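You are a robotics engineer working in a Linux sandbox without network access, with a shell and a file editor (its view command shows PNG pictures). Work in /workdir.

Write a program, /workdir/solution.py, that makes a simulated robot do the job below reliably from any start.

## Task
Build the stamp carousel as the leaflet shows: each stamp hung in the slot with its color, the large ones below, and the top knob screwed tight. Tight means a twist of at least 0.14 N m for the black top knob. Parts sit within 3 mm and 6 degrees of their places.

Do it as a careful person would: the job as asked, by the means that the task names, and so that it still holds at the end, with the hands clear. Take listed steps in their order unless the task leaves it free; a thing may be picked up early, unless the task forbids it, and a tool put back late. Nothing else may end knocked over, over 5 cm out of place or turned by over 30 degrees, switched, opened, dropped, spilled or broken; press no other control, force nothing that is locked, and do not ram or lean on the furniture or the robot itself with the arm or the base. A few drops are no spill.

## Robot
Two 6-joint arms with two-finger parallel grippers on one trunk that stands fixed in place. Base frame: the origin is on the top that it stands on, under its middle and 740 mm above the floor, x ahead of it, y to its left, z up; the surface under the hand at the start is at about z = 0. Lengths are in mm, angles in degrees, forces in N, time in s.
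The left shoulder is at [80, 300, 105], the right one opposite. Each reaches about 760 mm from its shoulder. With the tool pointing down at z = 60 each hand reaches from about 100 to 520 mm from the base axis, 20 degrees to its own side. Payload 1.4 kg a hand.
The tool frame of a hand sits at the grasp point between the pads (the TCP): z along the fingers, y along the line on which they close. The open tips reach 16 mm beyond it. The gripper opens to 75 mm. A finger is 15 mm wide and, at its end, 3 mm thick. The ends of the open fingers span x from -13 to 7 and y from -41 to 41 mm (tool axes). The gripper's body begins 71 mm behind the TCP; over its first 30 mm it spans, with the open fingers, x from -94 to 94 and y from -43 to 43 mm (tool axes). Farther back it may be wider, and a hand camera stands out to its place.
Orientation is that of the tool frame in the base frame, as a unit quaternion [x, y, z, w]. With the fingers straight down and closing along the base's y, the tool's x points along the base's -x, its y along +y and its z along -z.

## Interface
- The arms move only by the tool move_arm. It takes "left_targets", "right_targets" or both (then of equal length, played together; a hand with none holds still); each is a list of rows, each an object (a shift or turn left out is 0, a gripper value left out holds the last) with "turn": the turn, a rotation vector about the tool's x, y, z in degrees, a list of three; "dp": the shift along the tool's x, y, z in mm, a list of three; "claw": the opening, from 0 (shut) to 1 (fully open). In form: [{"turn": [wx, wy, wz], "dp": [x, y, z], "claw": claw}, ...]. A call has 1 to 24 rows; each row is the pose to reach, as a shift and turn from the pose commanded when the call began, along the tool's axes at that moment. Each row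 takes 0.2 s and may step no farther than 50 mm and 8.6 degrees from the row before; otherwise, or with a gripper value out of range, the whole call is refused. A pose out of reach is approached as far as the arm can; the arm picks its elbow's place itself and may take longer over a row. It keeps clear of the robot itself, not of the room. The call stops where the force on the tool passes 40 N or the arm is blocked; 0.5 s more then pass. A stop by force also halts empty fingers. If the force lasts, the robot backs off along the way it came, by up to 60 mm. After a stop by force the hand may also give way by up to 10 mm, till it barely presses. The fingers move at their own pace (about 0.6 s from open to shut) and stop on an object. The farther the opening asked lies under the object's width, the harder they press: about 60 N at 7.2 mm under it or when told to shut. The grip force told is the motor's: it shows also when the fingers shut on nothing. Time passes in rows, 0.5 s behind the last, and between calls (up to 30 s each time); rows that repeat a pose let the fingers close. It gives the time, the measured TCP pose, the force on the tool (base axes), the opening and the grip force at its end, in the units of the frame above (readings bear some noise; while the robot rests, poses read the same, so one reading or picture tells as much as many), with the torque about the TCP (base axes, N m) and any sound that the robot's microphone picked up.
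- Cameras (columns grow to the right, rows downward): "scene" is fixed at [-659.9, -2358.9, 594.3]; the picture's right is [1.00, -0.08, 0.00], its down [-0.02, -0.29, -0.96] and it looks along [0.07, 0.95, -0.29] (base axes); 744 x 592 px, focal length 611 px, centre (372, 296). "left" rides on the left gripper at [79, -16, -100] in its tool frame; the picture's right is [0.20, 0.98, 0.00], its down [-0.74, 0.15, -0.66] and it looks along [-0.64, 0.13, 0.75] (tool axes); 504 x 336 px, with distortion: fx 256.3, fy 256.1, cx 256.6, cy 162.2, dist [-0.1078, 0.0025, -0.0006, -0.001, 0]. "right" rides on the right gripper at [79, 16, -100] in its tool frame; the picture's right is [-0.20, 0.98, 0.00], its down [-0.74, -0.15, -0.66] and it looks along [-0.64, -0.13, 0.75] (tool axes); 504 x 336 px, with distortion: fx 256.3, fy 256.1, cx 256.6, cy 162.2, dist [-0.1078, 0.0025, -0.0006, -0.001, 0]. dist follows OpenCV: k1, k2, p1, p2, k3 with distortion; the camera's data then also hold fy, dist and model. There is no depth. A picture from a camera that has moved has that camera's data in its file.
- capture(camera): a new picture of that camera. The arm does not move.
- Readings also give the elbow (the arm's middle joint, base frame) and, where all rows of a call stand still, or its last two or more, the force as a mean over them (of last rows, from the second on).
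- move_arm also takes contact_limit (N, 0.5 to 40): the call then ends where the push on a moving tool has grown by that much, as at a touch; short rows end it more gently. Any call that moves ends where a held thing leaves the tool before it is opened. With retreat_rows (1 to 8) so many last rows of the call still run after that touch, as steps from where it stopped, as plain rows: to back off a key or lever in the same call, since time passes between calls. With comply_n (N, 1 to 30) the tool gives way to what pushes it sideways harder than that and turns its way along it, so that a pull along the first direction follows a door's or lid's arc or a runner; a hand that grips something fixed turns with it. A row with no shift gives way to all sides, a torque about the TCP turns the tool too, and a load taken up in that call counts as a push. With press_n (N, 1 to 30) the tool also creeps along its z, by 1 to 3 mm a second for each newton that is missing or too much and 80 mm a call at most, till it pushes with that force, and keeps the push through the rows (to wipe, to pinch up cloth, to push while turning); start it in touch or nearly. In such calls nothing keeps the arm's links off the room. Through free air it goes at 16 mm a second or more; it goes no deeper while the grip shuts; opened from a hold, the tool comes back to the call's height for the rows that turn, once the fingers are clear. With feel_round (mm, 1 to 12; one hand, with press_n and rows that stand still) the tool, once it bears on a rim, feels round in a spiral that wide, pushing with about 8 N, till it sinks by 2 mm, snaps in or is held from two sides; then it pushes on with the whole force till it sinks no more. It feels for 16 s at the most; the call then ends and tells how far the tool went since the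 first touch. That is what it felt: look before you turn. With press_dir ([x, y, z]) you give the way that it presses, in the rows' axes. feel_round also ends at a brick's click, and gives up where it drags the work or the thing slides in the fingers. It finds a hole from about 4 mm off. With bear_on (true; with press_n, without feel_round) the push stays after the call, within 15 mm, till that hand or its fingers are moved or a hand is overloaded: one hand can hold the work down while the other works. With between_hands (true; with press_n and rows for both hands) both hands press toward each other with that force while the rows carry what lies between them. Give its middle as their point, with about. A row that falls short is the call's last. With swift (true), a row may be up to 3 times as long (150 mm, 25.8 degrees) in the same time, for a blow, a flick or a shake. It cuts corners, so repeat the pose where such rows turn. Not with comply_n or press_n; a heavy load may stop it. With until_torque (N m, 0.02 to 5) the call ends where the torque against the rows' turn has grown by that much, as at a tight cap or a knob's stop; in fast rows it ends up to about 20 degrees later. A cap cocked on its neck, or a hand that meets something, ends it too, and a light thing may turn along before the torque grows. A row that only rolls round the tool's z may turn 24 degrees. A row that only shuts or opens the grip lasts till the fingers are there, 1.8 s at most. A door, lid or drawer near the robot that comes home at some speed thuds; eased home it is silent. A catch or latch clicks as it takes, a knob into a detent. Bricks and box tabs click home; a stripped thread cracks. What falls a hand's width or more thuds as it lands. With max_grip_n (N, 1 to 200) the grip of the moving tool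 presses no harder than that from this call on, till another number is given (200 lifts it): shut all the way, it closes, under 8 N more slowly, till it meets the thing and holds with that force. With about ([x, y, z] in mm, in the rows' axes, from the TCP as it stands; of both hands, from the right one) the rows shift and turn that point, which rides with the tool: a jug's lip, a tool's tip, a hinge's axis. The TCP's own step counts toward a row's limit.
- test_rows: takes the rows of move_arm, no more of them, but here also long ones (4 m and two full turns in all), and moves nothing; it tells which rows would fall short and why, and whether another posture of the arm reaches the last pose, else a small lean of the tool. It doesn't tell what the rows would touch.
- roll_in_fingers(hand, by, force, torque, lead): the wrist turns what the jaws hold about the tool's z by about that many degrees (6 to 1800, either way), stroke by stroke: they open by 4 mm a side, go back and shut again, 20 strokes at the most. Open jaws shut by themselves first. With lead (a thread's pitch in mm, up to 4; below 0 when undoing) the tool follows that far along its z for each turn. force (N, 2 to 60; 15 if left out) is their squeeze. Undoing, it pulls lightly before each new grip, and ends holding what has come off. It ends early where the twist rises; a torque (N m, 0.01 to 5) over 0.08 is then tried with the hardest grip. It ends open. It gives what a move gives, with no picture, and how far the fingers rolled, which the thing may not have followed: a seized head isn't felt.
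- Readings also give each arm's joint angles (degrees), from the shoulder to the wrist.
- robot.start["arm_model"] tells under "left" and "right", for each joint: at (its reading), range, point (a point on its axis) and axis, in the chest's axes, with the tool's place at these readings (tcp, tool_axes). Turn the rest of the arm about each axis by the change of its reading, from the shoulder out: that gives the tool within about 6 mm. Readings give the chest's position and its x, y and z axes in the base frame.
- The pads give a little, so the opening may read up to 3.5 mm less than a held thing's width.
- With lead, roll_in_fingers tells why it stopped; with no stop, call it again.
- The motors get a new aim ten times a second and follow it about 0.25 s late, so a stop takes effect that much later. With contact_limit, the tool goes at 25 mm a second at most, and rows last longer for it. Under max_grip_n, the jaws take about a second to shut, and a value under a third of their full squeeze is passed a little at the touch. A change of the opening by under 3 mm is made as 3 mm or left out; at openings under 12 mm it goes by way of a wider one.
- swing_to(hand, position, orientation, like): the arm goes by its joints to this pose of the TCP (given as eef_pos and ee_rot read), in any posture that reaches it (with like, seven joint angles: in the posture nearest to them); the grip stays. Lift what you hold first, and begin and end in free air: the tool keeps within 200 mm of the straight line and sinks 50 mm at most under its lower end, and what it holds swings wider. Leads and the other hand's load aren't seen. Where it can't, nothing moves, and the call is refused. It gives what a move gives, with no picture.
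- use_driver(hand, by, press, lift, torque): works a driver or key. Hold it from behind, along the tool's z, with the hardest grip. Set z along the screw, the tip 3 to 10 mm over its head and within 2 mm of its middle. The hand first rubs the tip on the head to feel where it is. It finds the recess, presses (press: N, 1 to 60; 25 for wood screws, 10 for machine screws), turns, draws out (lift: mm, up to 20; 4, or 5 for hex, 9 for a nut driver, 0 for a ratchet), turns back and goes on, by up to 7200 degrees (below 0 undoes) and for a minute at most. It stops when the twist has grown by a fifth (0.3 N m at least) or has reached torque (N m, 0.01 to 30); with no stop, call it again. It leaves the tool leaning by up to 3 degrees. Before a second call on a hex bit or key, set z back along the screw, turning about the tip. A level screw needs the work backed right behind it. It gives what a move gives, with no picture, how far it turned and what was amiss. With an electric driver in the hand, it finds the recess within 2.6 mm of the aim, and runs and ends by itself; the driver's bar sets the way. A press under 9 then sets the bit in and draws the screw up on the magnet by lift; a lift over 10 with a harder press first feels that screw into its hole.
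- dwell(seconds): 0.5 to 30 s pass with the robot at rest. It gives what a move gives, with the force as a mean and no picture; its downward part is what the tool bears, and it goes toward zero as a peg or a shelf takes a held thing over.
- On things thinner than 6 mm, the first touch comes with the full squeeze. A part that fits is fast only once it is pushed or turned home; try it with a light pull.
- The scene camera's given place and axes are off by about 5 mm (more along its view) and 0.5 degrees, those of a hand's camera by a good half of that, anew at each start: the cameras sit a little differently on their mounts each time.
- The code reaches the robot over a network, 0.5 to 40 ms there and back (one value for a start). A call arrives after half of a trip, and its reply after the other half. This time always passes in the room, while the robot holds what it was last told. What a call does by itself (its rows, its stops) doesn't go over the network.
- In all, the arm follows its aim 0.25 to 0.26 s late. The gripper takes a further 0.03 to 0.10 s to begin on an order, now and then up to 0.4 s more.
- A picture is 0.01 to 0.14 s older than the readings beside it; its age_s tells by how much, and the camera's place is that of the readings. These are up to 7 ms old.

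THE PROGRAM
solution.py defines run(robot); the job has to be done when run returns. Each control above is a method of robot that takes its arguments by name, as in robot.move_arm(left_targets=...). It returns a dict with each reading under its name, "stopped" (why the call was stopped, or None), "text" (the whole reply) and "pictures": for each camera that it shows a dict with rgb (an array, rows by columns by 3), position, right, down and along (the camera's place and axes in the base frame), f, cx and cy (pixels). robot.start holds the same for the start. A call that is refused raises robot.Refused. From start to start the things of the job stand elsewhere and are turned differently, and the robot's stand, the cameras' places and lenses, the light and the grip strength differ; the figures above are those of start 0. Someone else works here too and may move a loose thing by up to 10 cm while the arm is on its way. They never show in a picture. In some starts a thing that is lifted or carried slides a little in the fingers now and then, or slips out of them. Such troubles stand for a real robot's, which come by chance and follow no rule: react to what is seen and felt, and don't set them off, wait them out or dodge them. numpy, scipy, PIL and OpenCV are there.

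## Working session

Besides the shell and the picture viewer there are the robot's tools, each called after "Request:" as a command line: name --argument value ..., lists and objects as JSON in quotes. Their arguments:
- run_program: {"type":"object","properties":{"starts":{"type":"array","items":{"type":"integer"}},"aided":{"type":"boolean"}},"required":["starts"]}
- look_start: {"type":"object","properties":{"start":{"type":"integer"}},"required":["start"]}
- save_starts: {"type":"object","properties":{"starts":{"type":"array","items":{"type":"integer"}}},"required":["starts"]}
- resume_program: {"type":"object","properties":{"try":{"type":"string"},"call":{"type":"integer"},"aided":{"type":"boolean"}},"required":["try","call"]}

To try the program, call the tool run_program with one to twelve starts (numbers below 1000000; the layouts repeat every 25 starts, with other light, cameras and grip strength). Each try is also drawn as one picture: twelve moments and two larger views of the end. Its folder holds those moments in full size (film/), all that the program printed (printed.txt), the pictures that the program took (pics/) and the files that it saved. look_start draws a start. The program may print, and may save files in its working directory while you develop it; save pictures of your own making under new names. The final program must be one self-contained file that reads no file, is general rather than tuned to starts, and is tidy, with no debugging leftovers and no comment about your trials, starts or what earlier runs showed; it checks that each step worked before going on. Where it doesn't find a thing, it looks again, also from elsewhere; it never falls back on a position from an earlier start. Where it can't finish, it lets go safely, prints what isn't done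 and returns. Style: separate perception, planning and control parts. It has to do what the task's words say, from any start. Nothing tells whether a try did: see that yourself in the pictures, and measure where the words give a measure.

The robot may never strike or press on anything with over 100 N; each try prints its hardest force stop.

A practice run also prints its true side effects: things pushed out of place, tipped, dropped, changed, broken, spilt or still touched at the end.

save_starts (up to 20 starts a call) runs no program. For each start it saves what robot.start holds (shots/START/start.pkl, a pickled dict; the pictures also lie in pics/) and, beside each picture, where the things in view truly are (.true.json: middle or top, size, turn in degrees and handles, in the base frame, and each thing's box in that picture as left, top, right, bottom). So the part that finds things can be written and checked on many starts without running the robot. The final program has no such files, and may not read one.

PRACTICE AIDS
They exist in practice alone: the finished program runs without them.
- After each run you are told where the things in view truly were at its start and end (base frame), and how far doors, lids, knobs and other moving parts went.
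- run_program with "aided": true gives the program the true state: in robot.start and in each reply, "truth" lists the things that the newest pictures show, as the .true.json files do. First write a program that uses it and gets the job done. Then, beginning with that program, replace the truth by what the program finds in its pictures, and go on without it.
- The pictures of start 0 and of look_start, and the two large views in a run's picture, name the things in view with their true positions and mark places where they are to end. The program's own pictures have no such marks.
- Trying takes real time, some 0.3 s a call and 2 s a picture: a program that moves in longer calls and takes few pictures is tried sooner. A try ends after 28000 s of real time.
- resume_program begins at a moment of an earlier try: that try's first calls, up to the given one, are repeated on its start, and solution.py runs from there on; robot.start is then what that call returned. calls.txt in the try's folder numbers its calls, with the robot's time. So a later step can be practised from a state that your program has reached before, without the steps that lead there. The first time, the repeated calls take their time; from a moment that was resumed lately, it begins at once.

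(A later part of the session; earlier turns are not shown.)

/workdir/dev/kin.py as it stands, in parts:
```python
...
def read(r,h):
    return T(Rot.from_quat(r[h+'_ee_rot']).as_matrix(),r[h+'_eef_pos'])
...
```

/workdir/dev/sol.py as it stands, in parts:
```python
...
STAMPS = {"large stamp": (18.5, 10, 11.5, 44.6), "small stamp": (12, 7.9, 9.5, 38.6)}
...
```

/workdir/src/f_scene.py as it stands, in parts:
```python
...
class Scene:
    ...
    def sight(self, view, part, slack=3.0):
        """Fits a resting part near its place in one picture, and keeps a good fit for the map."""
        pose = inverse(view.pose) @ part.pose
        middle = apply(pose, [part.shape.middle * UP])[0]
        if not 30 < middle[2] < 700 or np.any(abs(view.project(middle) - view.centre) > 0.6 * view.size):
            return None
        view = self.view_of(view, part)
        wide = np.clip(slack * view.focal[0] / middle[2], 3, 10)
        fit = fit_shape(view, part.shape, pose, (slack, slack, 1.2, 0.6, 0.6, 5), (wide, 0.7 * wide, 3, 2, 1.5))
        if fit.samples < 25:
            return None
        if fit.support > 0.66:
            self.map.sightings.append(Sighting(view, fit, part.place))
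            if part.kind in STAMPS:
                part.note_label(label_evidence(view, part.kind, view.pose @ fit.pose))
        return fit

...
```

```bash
            near = np.linalg.norm(tools[..., :2, 3] - pose[:2, 3], axis=-1) < 70
            added += 1.5 * near * (np.sum(tools[..., :3, :3] * pose[:3, :3], (-1, -2)) > 1 + 2 * np.cos(22 * RAD))
        return added
'''),
("(hand != self.last_hand)","(hand != self.last[0])"),
('''    def clear_away(self, part):
        """The next step toward standing a part where it is out of the carousel's way."""''','''    def clear_away(self, parts):
        """The next step toward standing one of the parts where it is out of the carousel's way."""'''),
("for hold in self.holds([part]))","for hold in self.holds(parts))"),
('''    def thread(self, part):
        """The next step toward putting a part on the post."""
        holds, steps = self.holds([part]), []''','''    def thread(self, parts):
        """The next step toward putting the one part in this list on the post."""
        part, holds, steps = parts[0], self.holds(parts), []'''),
('''    def hang(self, wheel, stamps):''','''    def hang(self, stamps):'''),
('''        holds, usual, count = self.holds(stamps), GRIPS[CARRIES[wheel.kind]].grasps, 360 // TURN_STEP
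''','''        wheel, holds = self.scene.wheel_for(stamps[0]), self.holds(stamps)
        usual, count = GRIPS[stamps[0].kind].grasps, 360 // TURN_STEP
'''),
('''    def reseat(self, wheel, stamp):
        """The best way to take hold of a stamp where it hangs."""
''','''    def reseat(self, stamp):
        """The best way to take hold of a stamp where it hangs."""
        wheel = self.scene.wheel_for(stamp)
'''),
('''        """A hand and its joints for a close look''','''        """A hand and the pose of its tool for a close look'''),
('''(costs.min(), hand, joints[costs.argmin()]), key=lambda option: option[0])
''','''(costs.min(), hand, tools[costs.argmin()]), key=lambda option: option[0])
        if best[0] == np.inf:
            raise Trouble("no hand can look there")
'''),
("np.array([25.0 * SIDES[hand]","np.array([20.0 * SIDES[hand]"))
s=open('src/k_control.py').read()
blk=s[s.index('class Trouble'):s.index('class Friction')]
open('src/k_control.py','w').write(s.replace(blk,'''class Stopped(Trouble):
    """The robot ended a move before its last row."""


'''))
sub('src/h_plan.py',('''@dataclass
class Grip:''','''class Trouble(Exception):
    """A step did not work; the caller may try again."""


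@dataclass
class Grip:'''))
E
cat > dev/tail.py <<'E'


# ---- development tail ----
import pickle as _pk, time as _tm, os as _os, sys as _sys
np.set_printoptions(precision=1, suppress=True, linewidth=170)
class _Rec:
    def __init__(s, robot): s._r = robot; s.start = robot.start; s.Refused = robot.Refused; s.n = 0; s.pics = 0; s.clock = 0; s.truth = {}
    def __getattr__(s, n):
        if n.startswith('__'): raise AttributeError(n)
        def f(**k):
            r = getattr(s._r, n)(**k); s.n += 1; s.pics += n == 'capture'; s.clock = r.get('clock', s.clock)
            for t in r.get('truth') or []: s.truth[t['name']] = t
            if r.get('stopped'): _log('   STOP', r['stopped'][:150])
            snd = {x: r[x] for x in r if 'sound' in x or 'heard' in x}
            if snd: _log('   SOUND', snd)
            return r
        return f
    def __getstate__(s): return {}
_R = None; _F = open('trace.txt', 'w')
def _log(*a): print(f'[{_R.n} p{_R.pics} {_R.clock:.0f}s]', *a, file=_F, flush=True)
def _wrap(cls, name, pre=None, post=None):
    f = getattr(cls, name)
    def g(s, *a, **k):
        if pre: pre(s, *a, **k)
        r = f(s, *a, **k)
        if post: post(r, s, *a, **k)
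        return r
    setattr(cls, name, g)
def _tilt(g): return np.arctan2(-g[2, 0], -g[2, 2]) / RAD
def _state(job):
    lenses, job.lenses = job.lenses, {h: copy.copy(v) for h, v in job.lenses.items()}
    for v in job.lenses.values(): v.rgb = v.light = None
    _os.makedirs('st', exist_ok=True); _pk.dump(job, open(f'st/{_R.n}.pkl', 'wb')); job.lenses = lenses
_wrap(Job, 'advance', lambda s, *a: _state(s)); _wrap(Job, 'tighten', lambda s, *a: _state(s))
_wrap(Job, 'perform', lambda s, st: _log(st.action.upper(), st.hand, st.part, f'cost {st.cost:.1f}', '' if st.grasp is None else f'tilt {_tilt(st.grasp):.0f} way {st.way} ang {st.angle}', '' if st.pose is None else st.pose[:3, 3]))
_wrap(Job, 'look_round', None, lambda r, s, v: _log('round', len(v), s.planner.hands, [(str(p), p.pose[:2, 3]) for p in s.scene.parts]))
_wrap(Job, 'look_closely', lambda s, p, f=None: _log('  close look', p))
_wrap(Job, 'survey', None, lambda r, s: _log('SURVEY', *[f'{p}{p.pose[:2, 3].round()}{yaw_of(p.pose):.0f}/{p.label:.1f}' for p in s.scene.parts], s.scene.missing()))
for _n in ('read_label', 'search', 'inspect'): _wrap(Job, _n, lambda s, p, _n=_n: _log(_n.upper(), p))
_wrap(Job, 'close_on', None, lambda r, s, a, p, pose: _log('  width', a.opening))
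_wrap(Job, 'look_at_slot', None, lambda r, s, a, p: _log('  slot', r))
_wrap(Job, 'is_caught', lambda s, a, p: _log('  tapped in', p.pose[:3, 3] - s.scene.pose[:3, 3]), lambda r, s, a, p: _log('  caught', r, p.pose[:3, 3] - s.scene.pose[:3, 3]))
_wrap(Job, 'screw', None, lambda r, s, a, k, *x: _log('  screw', r, k.pose[:3, 3] - s.scene.pose[:3, 3], a.torque))
_wrap(Job, 'twist_harder', None, lambda r, s, a, k, idle: _log('  twist', r, idle))
_wrap(Job, 'release', lambda s, a, o: _log('  release at', s.scene.held_by(a).pose[:3, 3] - s.scene.pose[:3, 3]))
_wrap(Planner, 'shun', lambda s: _sys.exc_info()[1] and _log('  TROUBLE', _sys.exc_info()[1]))
_fits = []
_fs = fit_shape
def fit_shape(*a, **k):
    r = _fs(*a, **k); _fits.append(r); del _fits[:-20]; return r
def _best(): return f'sup {max((f.support for f in _fits), default=0):.2f} n {_fits[-1].samples if _fits else 0} x{len(_fits)}'
def _held(s, v, p): _fits.clear(); s._o = p.place.offset
_wrap(Scene, 'measure_held', _held, lambda r, s, v, p: _log('  held', r, _best(), to_twist(inverse(s._o) @ p.place.offset), f'label {p.label:.1f}'))
_wrap(Scene, 'measure', lambda *a: _fits.clear(), lambda r, s, v, p: _log('  seen', _best(), r is not None and to_twist(inverse(p.pose) @ r), f'label {p.label:.1f}'))
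_wrap(Scene, 'measure_wheel', _held, lambda r, s, v, p: _log('  wheel', r, _best(), p.place.offset[:3, 3], f'yaw {yaw_of(p.pose):.1f} lean {lean_of(p.pose):.1f}'))
_wrap(Scene, 'measure_hung', lambda *a: _fits.clear(), lambda r, s, v, p: _log('  hung', r and round(r, 2), _best(), to_twist(inverse(s.seat_of(p)) @ p.pose)))
_wrap(Scene, 'measure_threaded', lambda *a: _fits.clear(), lambda r, s, v, p: _log('  threaded', r, _best(), p.place.offset[:3, 3]))
_wrap(Scene, 'refind', lambda s, v, p, *a: setattr(s, '_p', p.pose), lambda r, s, v, p, *a: _log('  refind', p, a, r, (p.pose - s._p)[:2, 3], f'{wrap(yaw_of(p.pose) - yaw_of(s._p)):.0f} label {p.label:.1f}'))
_wrap(Scene, 'discover', None, lambda r, s, v, kinds, st, least: len(kinds) > 1 and _log('  discover', len(v), least, s.missing(), [x[:2].round() for x in r[:3]]))
_run = run
def run(robot):
    global _R
    _R = _Rec(robot); t0 = _tm.time()
    _sys.modules['solution'] = _sys.modules.get(__name__) or type(_sys)('solution')
    try:
        if RESUME:
            job = _pk.load(open(RESUME, 'rb')); job.robot = _R; _R.n = int(_os.path.basename(RESUME)[:-4])
            for a in job.arms.values(): a.robot = _R
            job.survey = lambda: None
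            try: job.build()
            except (Unfinished, Trouble) as reason: print(f"Stopping: {reason}.")
            del job.survey; job.finish()
        else: _run(_R)
    finally: print(f'calls {_R.n} pics {_R.pics} clock {_R.clock:.0f} real {_tm.time() - t0:.0f} cpu {_tm.process_time():.0f}')
E
cat > mk.sh <<'E'
#!/bin/bash
# mk.sh final | dev [resume.pkl]
cd /workdir
if [ "$1" = final ]; then cat src/[a-y]_*.py > solution.py; exit; fi
cat src/[a-y]_*.py dev/tail.py > dev/sol.py
echo "RESUME = ${2:+'$2'}${2:+ or }None" >> dev/sol.py
cp dev/sol.py /tmp/sol_$$.py
printf 'import sys\nsys.path.insert(0, "/workdir/dev")\nfrom sol import run\n' > solution.py
E
chmod +x mk.sh; sed -i "/_sys.modules\['solution'\]/d" dev/tail.py; sed -i 's/^cp dev.sol.py.*$//' mk.sh; ./mk.sh dev; cat solution.py; tail -1 dev/sol.py; cd /tmp && python -c "
import sys; sys.path.insert(0,'/workdir/dev'); import sol"; python -m pyflakes /workdir/dev/sol.py 2>&1 | head
```

```text
import sys
sys.path.insert(0, "/workdir/dev")
from sol import run
RESUME = None
python3.13: No module named pyflakes
```

Request:
run_program --starts '[6]' --aided true

```text
start 6: the program crashed; ended at 227 s after 106 calls; force stops 0; side effects: none; picture: runs/021_start6/film.png
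truly, at the start (base frame, mm): long wooden sleeve middle [389.0, -147.0, 33.0], turned -24.0 degrees; large stamp wheel middle [454.0, 260.0, 15.0], turned -80.0 degrees; large red stamp middle [286.0, 144.0, 32.0], turned 24.0 degrees; large blue stamp middle [277.0, 347.0, 32.0], turned 88.0 degrees; large purple stamp middle [188.0, 199.0, 32.0], turned 134.0 degrees; large green stamp middle [417.0, 412.0, 32.0], turned 13.0 degrees; large pink stamp middle [180.0, 258.0, 32.0], turned 84.0 degrees; large orange stamp middle [215.0, 81.0, 32.0], turned -63.0 degrees; short wooden sleeve middle [460.0, 92.0, 23.0], turned 71.0 degrees; small stamp wheel middle [454.0, -294.0, 15.0], turned -5.0 degrees; small black stamp middle [226.0, -165.0, 29.0], turned 141.0 degrees; small orange stamp middle [486.0, -47.0, 29.0], turned -144.0 degrees; small green stamp middle [140.0, -298.0, 29.0], turned -172.0 degrees; small red stamp middle [279.0, -108.0, 29.0], turned 112.0 degrees; small blue stamp middle [159.0, -49.0, 29.0], turned -54.0 degrees; small yellow stamp middle [340.0, -104.0, 29.0], turned -54.0 degrees
truly, at the end (base frame, mm): long wooden sleeve middle [389.0, -147.0, 33.0], turned -24.0 degrees; large stamp wheel middle [454.0, 260.0, 15.0], turned -80.0 degrees; large red stamp middle [286.0, 144.0, 32.0], turned 24.0 degrees; large blue stamp middle [277.0, 347.0, 32.0], turned 88.0 degrees; large yellow stamp middle [214.0, 419.0, 32.0], turned -128.0 degrees; large purple stamp middle [188.0, 199.0, 32.0], turned 134.0 degrees; large green stamp middle [417.0, 412.0, 32.0], turned 13.0 degrees; large pink stamp middle [180.0, 258.0, 32.0], turned 84.0 degrees; large teal stamp middle [152.0, 417.0, 32.0], turned -136.0 degrees; large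 orange stamp middle [215.0, 81.0, 32.0], turned -63.0 degrees; short wooden sleeve middle [460.0, 92.0, 23.0], turned 71.0 degrees; small stamp wheel middle [454.0, -294.0, 15.0], turned -5.0 degrees; small black stamp middle [226.0, -165.0, 29.0], turned 141.0 degrees; small orange stamp middle [486.0, -47.0, 29.0], turned -144.0 degrees; small green stamp middle [140.0, -298.0, 29.0], turned -172.0 degrees; small red stamp middle [279.0, -108.0, 29.0], turned 112.0 degrees
calls 106 pics 39 clock 227 real 80 cpu 24
Traceback (most recent call last):
  File "/workdir/dev/sol.py", line 2409, in run
    else: _run(_R)
          ~~~~^^^^
  File "/workdir/dev/sol.py", line 2334, in run
    job.build()
    ~~~~~~~~~^^
  File "/workdir/dev/sol.py", line 2306, in build
    self.survey()
    ~~~~~~~~~~~^^
  File "/workdir/dev/sol.py", line 2362, in g
    r = f(s, *a, **k)
  File "/workdir/dev/sol.py", line 2226, in survey
    self.find_missing(views)
    ~~~~~~~~~~~~~~~~~^^^^^^^
  File "/workdir/dev/sol.py", line 2216, in find_missing
    self.scene.review(views[-1])
    ~~~~~~~~~~~~~~~~~^^^^^^^^^^^
  File "/workdir/dev/sol.py", line 981, in review
    self.refind([view], part, 125, 0.7)
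    ~~~~~~~~~~~^^^^^^^^^^^^^^^^^^^^^^^^
  File "/workdir/dev/sol.py", line 2362, in g
    r = f(s, *a, **k)
  File "/workdir/dev/sol.py", line 1004, in refind
    score *= color_distances([color], [part.color])[0, 0] < 0.3
             ~~~~~~~~~~~~~~~^^^^^^^^^^^^^^^^^^^^^^^
  File "/workdir/dev/sol.py", line 756, in color_distances
    both = np.vstack([colors, [COLORS[name] for name in names]])
                               ~~~~~~^^^^^^
KeyError: None
```

```bash
cd /workdir; cat runs/021_start6/trace.txt | cut -c1-260; python - <<'E'
p='src/f_scene.py'; s=open(p).read()
s=s.replace('''            if part.kind in STAMPS:
                color = median''','''            if part.color:
                color = median''')
open(p,'w').write(s)
E
./mk.sh dev
```

```text
[89 p34 180s] round 36 ['left', 'right'] [('large wheel', array([463.2, 249. ])), ('small wheel', array([ 449.2, -304. ])), ('foot', array([338.5, -16.2]))]
[89 p34 180s]   discover 36 0.7 ['large stamp', 'small stamp'] [array([ 133., -300.]), array([226., 413.]), array([190., 255.])]
[89 p34 180s]   close look [ 133.  -300.2   30. ]
[93 p35 201s]   close look [ 133.  -300.2   30. ]
[96 p36 206s]   discover 38 0.7 ['large stamp'] [array([228., 413.]), array([190., 252.]), array([288., 339.])]
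[96 p36 206s]   close look [228.  412.9  30. ]
[100 p37 220s]   close look [228.  412.9  30. ]
[103 p38 222s]   discover 40 0.7 ['large stamp'] [array([190., 254.]), array([222.,  75.]), array([571., 126.])]
[103 p38 222s]   close look [190.  253.7  30. ]
```

Request:
run_program --starts '[6]' --aided true

```text
start 6: the program ran to its end; ended at 1617 s after 795 calls; force stops 0; side effects: none; picture: runs/022_start6/film.png
truly, at the start (base frame, mm): long wooden sleeve middle [389.0, -147.0, 33.0], turned -24.0 degrees; large stamp wheel middle [454.0, 260.0, 15.0], turned -80.0 degrees; large red stamp middle [286.0, 144.0, 32.0], turned 24.0 degrees; large blue stamp middle [277.0, 347.0, 32.0], turned 88.0 degrees; large purple stamp middle [188.0, 199.0, 32.0], turned 134.0 degrees; large green stamp middle [417.0, 412.0, 32.0], turned 13.0 degrees; large pink stamp middle [180.0, 258.0, 32.0], turned 84.0 degrees; large orange stamp middle [215.0, 81.0, 32.0], turned -63.0 degrees; short wooden sleeve middle [460.0, 92.0, 23.0], turned 71.0 degrees; small stamp wheel middle [454.0, -294.0, 15.0], turned -5.0 degrees; small black stamp middle [226.0, -165.0, 29.0], turned 141.0 degrees; small orange stamp middle [486.0, -47.0, 29.0], turned -144.0 degrees; small green stamp middle [140.0, -298.0, 29.0], turned -172.0 degrees; small red stamp middle [279.0, -108.0, 29.0], turned 112.0 degrees; small blue stamp middle [159.0, -49.0, 29.0], turned -54.0 degrees; small yellow stamp middle [340.0, -104.0, 29.0], turned -54.0 degrees
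truly, at the end (base frame, mm): long wooden sleeve middle [335.0, -11.0, 51.0], turned -10.0 degrees; large stamp wheel middle [335.0, -10.0, 98.0], turned -43.0 degrees; large red stamp middle [385.0, -59.0, 75.0], turned 50.0 degrees; large blue stamp middle [404.0, -9.0, 75.0], turned 93.0 degrees; large yellow stamp middle [382.0, 40.0, 75.0], turned 137.0 degrees; large purple stamp middle [334.0, 59.0, 75.0], turned -175.0 degrees; large green stamp middle [283.0, 40.0, 75.0], turned -133.0 degrees; large pink stamp middle [266.0, -14.0, 75.0], turned -89.0 degrees; large teal stamp middle [287.0, -63.0, 75.0], turned -45.0 degrees; large orange stamp middle [336.0, -80.0, 75.0], turned 9.0 degrees; small stamp wheel middle [335.0, -10.0, 173.0], turned 162.0 degrees; small black stamp middle [286.0, 5.0, 153.0], turned -107.0 degrees; small orange stamp middle [297.0, -45.0, 153.0], turned -45.0 degrees; small green stamp middle [346.0, -63.0, 153.0], turned 11.0 degrees; small red stamp middle [319.0, -96.0, 9.0], turned 113.0 degrees; small blue stamp middle [374.0, 23.0, 153.0], turned 128.0 degrees
Trying again: the fingers did not get round the large wheel.
Trying again: the wheel is not to be seen.
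Trying again: the wheel is not to be seen.
Trying again: the wheel is not to be seen.
Trying again: the wheel is not to be seen.
Trying again: the slot of the small yellow stamp is elsewhere.
Trying again: the slot of the small blue stamp is elsewhere.
Trying again: the small yellow stamp is not in its slot.
Trying again: the small red stamp is not where it was.
Trying again: the small red stamp was not found.
Trying again: row 9 (row 9: the arm would meet the robot's body; short by 4.0 mm and 0.0 degrees).
Trying again: the small green stamp is not in its slot.
Trying again: the small green stamp is not where it was.
Stopping: a small stamp could not be fitted.
Not done: small red stamp not fitted, collar not fitted, knob not fitted, knob not tight.
calls 795 pics 223 clock 1616 real 617 cpu 91
```

View /workdir/runs/022_start6/film.png

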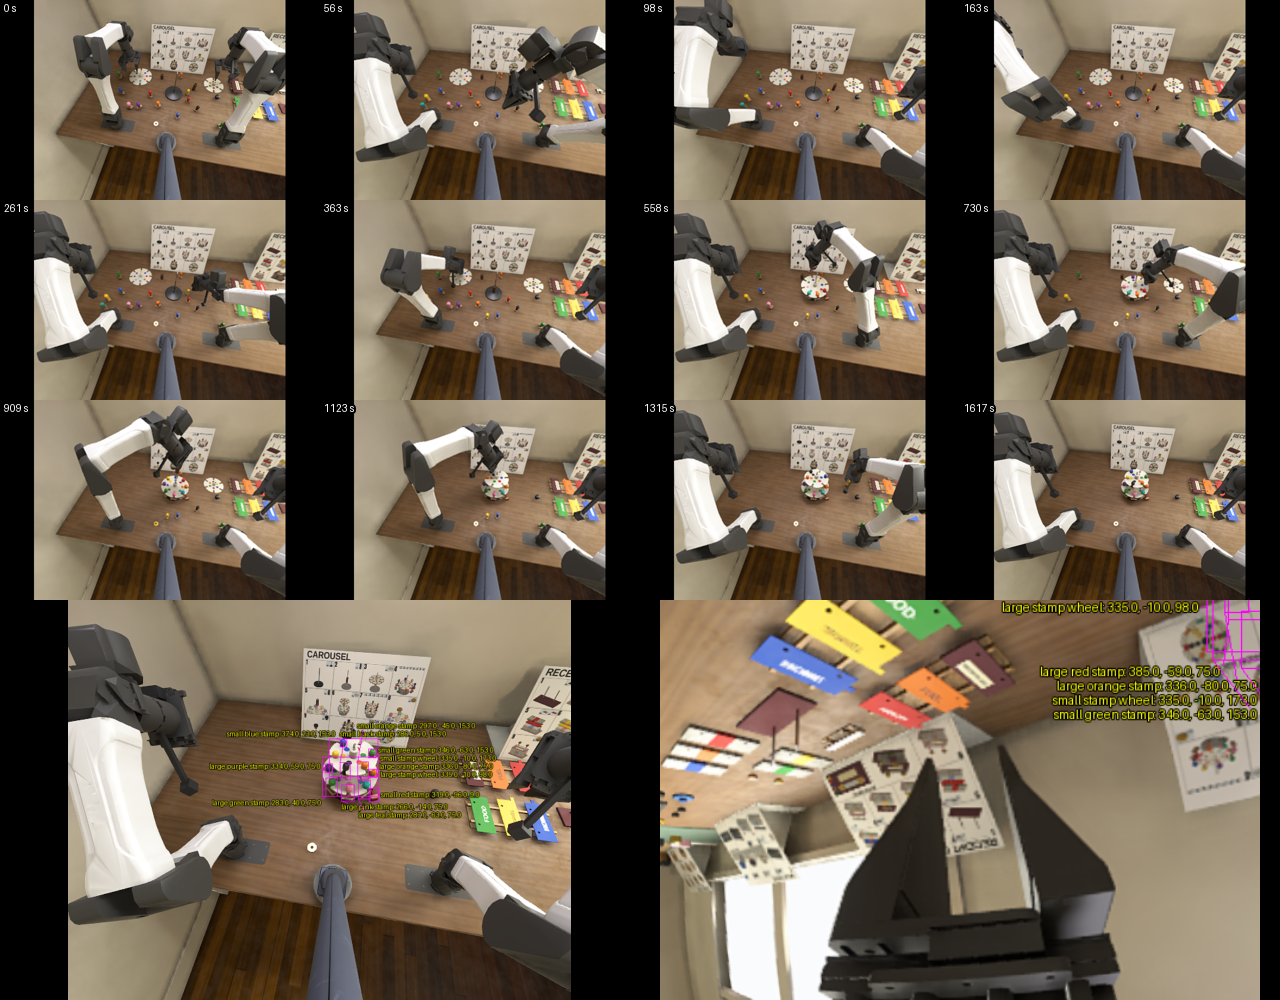

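```bash
cd /workdir; wc runs/022_start6/trace.txt; sed 's/  */ /g; s/\[ /[/g' runs/022_start6/trace.txt | cut -c1-200 | head -120
```

```text
  441  6796 34300 runs/022_start6/trace.txt
[88 p34 181s] round 36 ['left', 'right'] [('large wheel', array([463.3, 248. ])), ('small wheel', array([448.7, -304.7])), ('foot', array([338.6, -17.2]))]
[88 p34 181s] discover 36 0.7 ['large stamp', 'small stamp'] [array([163., -52.]), array([133., -301.]), array([486., -60.])]
[88 p34 181s] close look [163. -52.2 30. ]
[91 p35 198s] close look [163. -52.2 30. ]
[94 p36 201s] discover 38 0.7 ['large stamp', 'small stamp'] [array([135., -301.]), array([190., 254.]), array([220., 75.])]
[94 p36 201s] close look [135. -301.2 30. ]
[98 p37 216s] close look [135. -301.2 30. ]
[101 p38 221s] discover 40 0.7 ['large stamp'] [array([190., 254.]), array([290., 341.]), array([220., 75.])]
[101 p38 221s] close look [190. 253.5 30. ]
[105 p39 231s] refind large stamp (125, 0.7) True [121.7 -72.1] -137 label 1.2
[105 p39 231s] close look [190. 253.5 30. ]
[108 p40 235s] discover 42 0.7 ['large stamp'] [array([166., 413.]), array([571., -129.]), array([571., 126.])]
[108 p40 235s] close look [166. 412.6 30. ]
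[111 p41 242s] close look [166. 412.6 30. ]
[114 p42 246s] refind large wheel (125, 0.7) False [0. 0.] 0 label 0.0
[114 p42 246s] refind large stamp (125, 0.7) True [-58.1 2.1] 174 label 0.0
[114 p42 246s] refind large stamp (125, 0.7) False [0. 0.] 0 label 2.6
[114 p42 246s] discover 44 0.7 [] []
[114 p42 246s] discover 44 0.58 [] []
[114 p42 246s] SURVEY large wheel[464. 248.]9/0.0 small wheel[449. -306.]-6/0.0 foot[339. -18.]0/0.0 long sleeve[388. -157.]-1/0.0 short sleeve[466. 80.]-4/0.0 small red stamp[279. -115.]112/1.5 colla
[114 p42 246s] TAKE right long sleeve cost 0.9 tilt 60 way 0 ang 0.0 [388.3 -157.2 0. ]
[119 p43 258s] seen sup 0.98 n 123 x1 [-0.1 0.6 0.4 0.1 -0.1 0. ] label 0.0
[121 p43 263s] width 20.4
[123 p44 265s] held True sup 0.97 n 106 x1 [-1.4 0.6 0.8 1. -0. -1.2] label 0.0
[123 p44 265s] POST right long sleeve cost 0.6 tilt 60 way 0 ang 0.0 [0. 0. 18.]
[125 p45 270s] held True sup 0.95 n 106 x1 [-0. -0.1 0. -0.3 0.2 -0.1] label 0.0
[127 p45 275s] tapped in [-0.6 0.2 199.4]
[130 p45 280s] caught True [-0.4 -0.4 199.5]
[136 p46 297s] held True sup 0.94 n 106 x1 [0.2 -0.3 0. -0.1 -0.4 -0.6] label 0.0
[136 p46 297s] release at [0.8 -0.3 18.5]
[138 p47 298s] threaded True sup 0.93 n 160 x1 [0.9 -0.8 18.5]
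[139 p47 301s] TAKE right small yellow stamp cost 4.5 tilt 25 way 0 ang 0.0 [340.9 -112.3 0. ]
[143 p48 311s] seen sup 0.67 n 133 x1 [0.4 4.1 -1.9 1.6 -0.1 -2.7] label 4.1
[145 p48 316s] width 17.5
[147 p49 318s] held True sup 0.78 n 109 x6 [-0.1 -2.4 1.5 -1.3 0.2 1.7] label 7.4
[147 p49 318s] TABLE right small yellow stamp cost 4.5 tilt 27 way 0 ang 0.0 [155. 16.9 0. ]
[149 p50 323s] held True sup 0.68 n 111 x6 [0.8 4.2 -0.2 5. -0.6 -0.5] label 10.8
[151 p50 327s] release at [-184.4 33.4 -0.9]
[154 p51 331s] seen sup 0.80 n 133 x1 [-1.8 -2.3 -2.1 1.3 -0.1 0.9] label 12.6
[155 p51 333s] TAKE left large wheel cost 3.2 tilt -45 way 0 ang 0.0 [464.2 247.6 0. ]
[160 p52 345s] seen sup 0.99 n 254 x1 [-1.7 3.3 -3.3 -0.4 0.3 0.4] label 0.0
[163 p52 353s] TROUBLE the fingers did not get round the large wheel
[163 p52 353s] TAKE left large wheel cost 3.0 tilt 46 way 0 ang 0.0 [464.2 247.6 0. ]
[168 p53 363s] seen sup 0.98 n 288 x1 [-1.1 2.4 1.5 -0.1 -0.3 -0.1] label 0.0
[171 p53 370s] width 22.1
[173 p54 372s] held True sup 0.93 n 279 x1 [-0.3 0.3 -2.6 -0.1 0.1 0.1] label 0.0
[173 p54 372s] POST left large wheel cost 2.2 tilt 46 way 0 ang 0.0 [0. 0. 96.9]
[176 p55 378s] held True sup 0.83 n 280 x1 [-0.2 -0. 0.1 0.1 -0.1 0. ] label 0.0
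[178 p55 383s] tapped in [-1. 0.8 199. ]
[181 p55 387s] caught True [-1.7 0.5 200.7]
[185 p56 397s] held True sup 0.87 n 282 x1 [0.2 0.1 -0.1 -0. 0. 0.2] label 0.0
[185 p56 397s] release at [-0.2 2. 92.5]
[187 p56 401s] INSPECT large wheel
[187 p56 401s] close look [338.3 -18. 87. ]
[190 p57 404s] wheel True sup 0.96 n 307 x1 [0.3 1. 83.9] yaw -29.7 lean 0.3
[190 p57 404s] READ_LABEL large teal stamp
[190 p57 404s] close look [169.3 415. 12. ]
[194 p58 411s] refind large teal stamp (20, 0.66) True [-2.1 -3.2] -1 label 1.1
[194 p58 411s] TAKE left large orange stamp cost 0.0 tilt 25 way 0 ang 0.0 [220.6 75.3 0. ]
[199 p59 422s] seen sup 0.77 n 173 x1 [1.3 0.7 -1.1 0.5 -0.3 0.6] label 2.6
[201 p59 428s] width 21.8
[203 p60 429s] held True sup 0.86 n 157 x1 [0.6 0.1 0. -0.2 -0.3 -1.6] label 2.6
[203 p60 429s] SLOT left large orange stamp cost 0.0 tilt 25 way 0 ang 0.0 
[206 p61 436s] held True sup 0.89 n 159 x1 [-0.4 0.1 0.3 0.1 0.1 -1.2] label 2.6
[206 p61 436s] wheel True sup 0.94 n 258 x1 [-1.8 -0.2 83.1] yaw -29.8 lean 0.3
[206 p61 436s] slot [-0.5 -34.7 9.5 0.4 0.2 -1.3]
[208 p62 440s] held True sup 0.50 n 121 x6 [0.7 -0.1 0.1 -0.3 -0.8 -5.3] label 2.9
[208 p62 440s] wheel True sup 0.88 n 249 x1 [-1.5 -0.3 83.1] yaw -31.2 lean 0.5
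[208 p62 440s] slot [2.3 -1.1 8.1 -0.5 -0.7 -3.7]
[209 p62 443s] release at [-66.5 -16.4 41.7]
[212 p63 445s] wheel True sup 0.89 n 283 x1 [-0.6 0.4 82.3] yaw -32.1 lean 0.5
[212 p63 445s] hung 1.4 sup 0.91 n 90 x1 [0.8 0.1 -0.3 -0.8 -0.7 5.6]
[212 p63 445s] TURN left large orange stamp cost 0.0 tilt 25 way 0 ang 0.0 
[215 p64 449s] wheel True sup 0.95 n 291 x1 [-1.6 0.3 81.1] yaw -32.1 lean 0.3
[215 p64 449s] hung 0.79 sup 0.84 n 83 x1 [0.2 0.2 -0.3 -0.5 -0. 3.2]
[215 p64 449s] TAKE left large red stamp cost 0.2 tilt 25 way 0 ang 0.0 [293.9 136.8 0. ]
[220 p65 461s] seen sup 0.87 n 175 x1 [-0.5 -0.3 -1. -0.1 -0. -0.5] label 2.8
[222 p65 467s] width 21.6
[224 p66 468s] held True sup 0.81 n 159 x1 [0.9 0.7 0.4 0.5 0.4 -1.8] label 2.8
[224 p66 468s] SLOT left large red stamp cost 0.2 tilt 25 way 0 ang 0.0 
[228 p67 479s] held True sup 0.73 n 127 x6 [-0.5 -0. 0.7 0.1 -0.6 0.4] label 2.8
[228 p67 479s] wheel True sup 0.91 n 209 x1 [-1.4 0. 80.3] yaw -31.9 lean 0.4
[228 p67 479s] slot [-0.7 -38.6 15.7 -0.4 -1. 0. ]
[230 p68 483s] held False sup 0.37 n 121 x6 [0. 0. 0. 0. 0. 0.] label 2.8
[230 p68 483s] wheel True sup 0.89 n 231 x1 [-2.3 -0.1 80.8] yaw -30.3 lean 0.3
[230 p68 483s] slot [1.5 0.6 12.2 0.1 -0.8 -1.4]
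[231 p68 486s] release at [-36.4 -59.2 40.4]
[234 p69 488s] wheel True sup 0.91 n 247 x1 [-0.3 -0.3 83. ] yaw -31.5 lean 2.3
[234 p69 488s] hung 0.11 sup 0.85 n 74 x1 [0.3 0.7 -0.3 0.4 0.1 0.4]
[234 p69 488s] TAKE left large teal stamp cost 1.3 tilt 33 way 0 ang 0.0 [167.1 411.8 0. ]
[239 p70 499s] refind large purple stamp (125, 0.7) False [0. 0.] 0 label 3.9
[239 p70 499s] refind small orange stamp (125, 0.7) False [0. 0.] 0 label 0.9
[239 p70 499s] seen sup 0.82 n 165 x1 [-3.4 -2. -0.9 0.4 0.1 -0.8] label 2.5
[241 p70 504s] width 21.6
[243 p71 506s] held True sup 0.81 n 169 x1 [-0.2 0.2 1.1 1.5 0.8 -3.7] label 4.3
[243 p71 506s] SLOT left large teal stamp cost 1.9 tilt 31 way 0 ang 0.0 
[246 p72 514s] held True sup 0.81 n 169 x2 [1.1 -1.4 0.5 -1.3 -0.8 2.5] label 6.7
[246 p72 514s] wheel True sup 0.93 n 207 x1 [-2.1 -1.1 83.2] yaw -31.4 lean 2.0
[246 p72 514s] slot [0.3 -38.1 10.2 -1.7 -0.4 2.4]
[248 p73 518s] held True sup 0.58 n 146 x6 [-2. 3.2 -0.9 2.1 -0.4 0.6] label 7.7
[248 p73 518s] wheel True sup 0.95 n 184 x1 [-1.2 0.4 83.1] yaw -30.0 lean 2.1
[248 p73 518s] slot [-2.3 3.4 7.6 2.4 -0.4 -0.6]
[249 p73 521s] release at [-59.6 33.8 40.1]
[252 p74 524s] wheel True sup 0.94 n 249 x1 [-0.5 -0.6 81.2] yaw -27.5 lean 2.3
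[252 p74 524s] hung 1.1 sup 0.78 n 119 x1 [0. 0.4 -0.1 0.9 0. -4.4]
[252 p74 524s] TURN right large teal stamp cost 0.0 tilt 25 way 0 ang 0.0 
[257 p75 535s] wheel True sup 0.90 n 256 x1 [0.9 -0.1 84.4] yaw -27.5 lean 2.5
[257 p75 535s] hung 1.0 sup 0.78 n 87 x1 [-0.2 -1.4 -0.1 -0.2 0. -4. ]
[257 p75 535s] TAKE right large purple stamp cost 1.2 tilt 33 way 0 ang 0.0 [197. 194.1 0. ]
[261 p76 542s] seen sup 0.80 n 179 x1 [0.9 -1.8 -0.4 0. 0.1 -1.8] label 4.7
[264 p76 550s] width 21.8
[266 p77 552s] held True sup 0.79 n 146 x6 [-0.4 0.9 1.1 0.8 0.2 -1.6] label 5.9
[266 p77 552s] SLOT right large purple stamp cost 1.2 tilt 34 way 0 ang 0.0 
[270 p78 562s] held True sup 0.60 n 144 x6 [1.8 -1.2 -1.4 -0.5 0.3 -1.6] label 5.9
[270 p78 562s] wheel True sup 0.89 n 158 x1 [0.9 -0.2 84.7] yaw -27.3 lean 2.2
[270 p78 562s] slot [1.9 -38.7 8.2 -0.8 0.7 -1.9]
[272 p79 567s] held True sup 0.47 n 143 x6 [-1.5 0.4 0.8 0. 0.1 1.9] label 4.7
[272 p79 567s] wheel True sup 0.87 n 209 x1 [0.4 -0.8 84.7] yaw -27.4 lean 2.0
[272 p79 567s] slot [0.8 -1. 10.8 -0.4 -0.2 2.5]
[273 p79 570s] release at [68.2 20.5 47.6]
```

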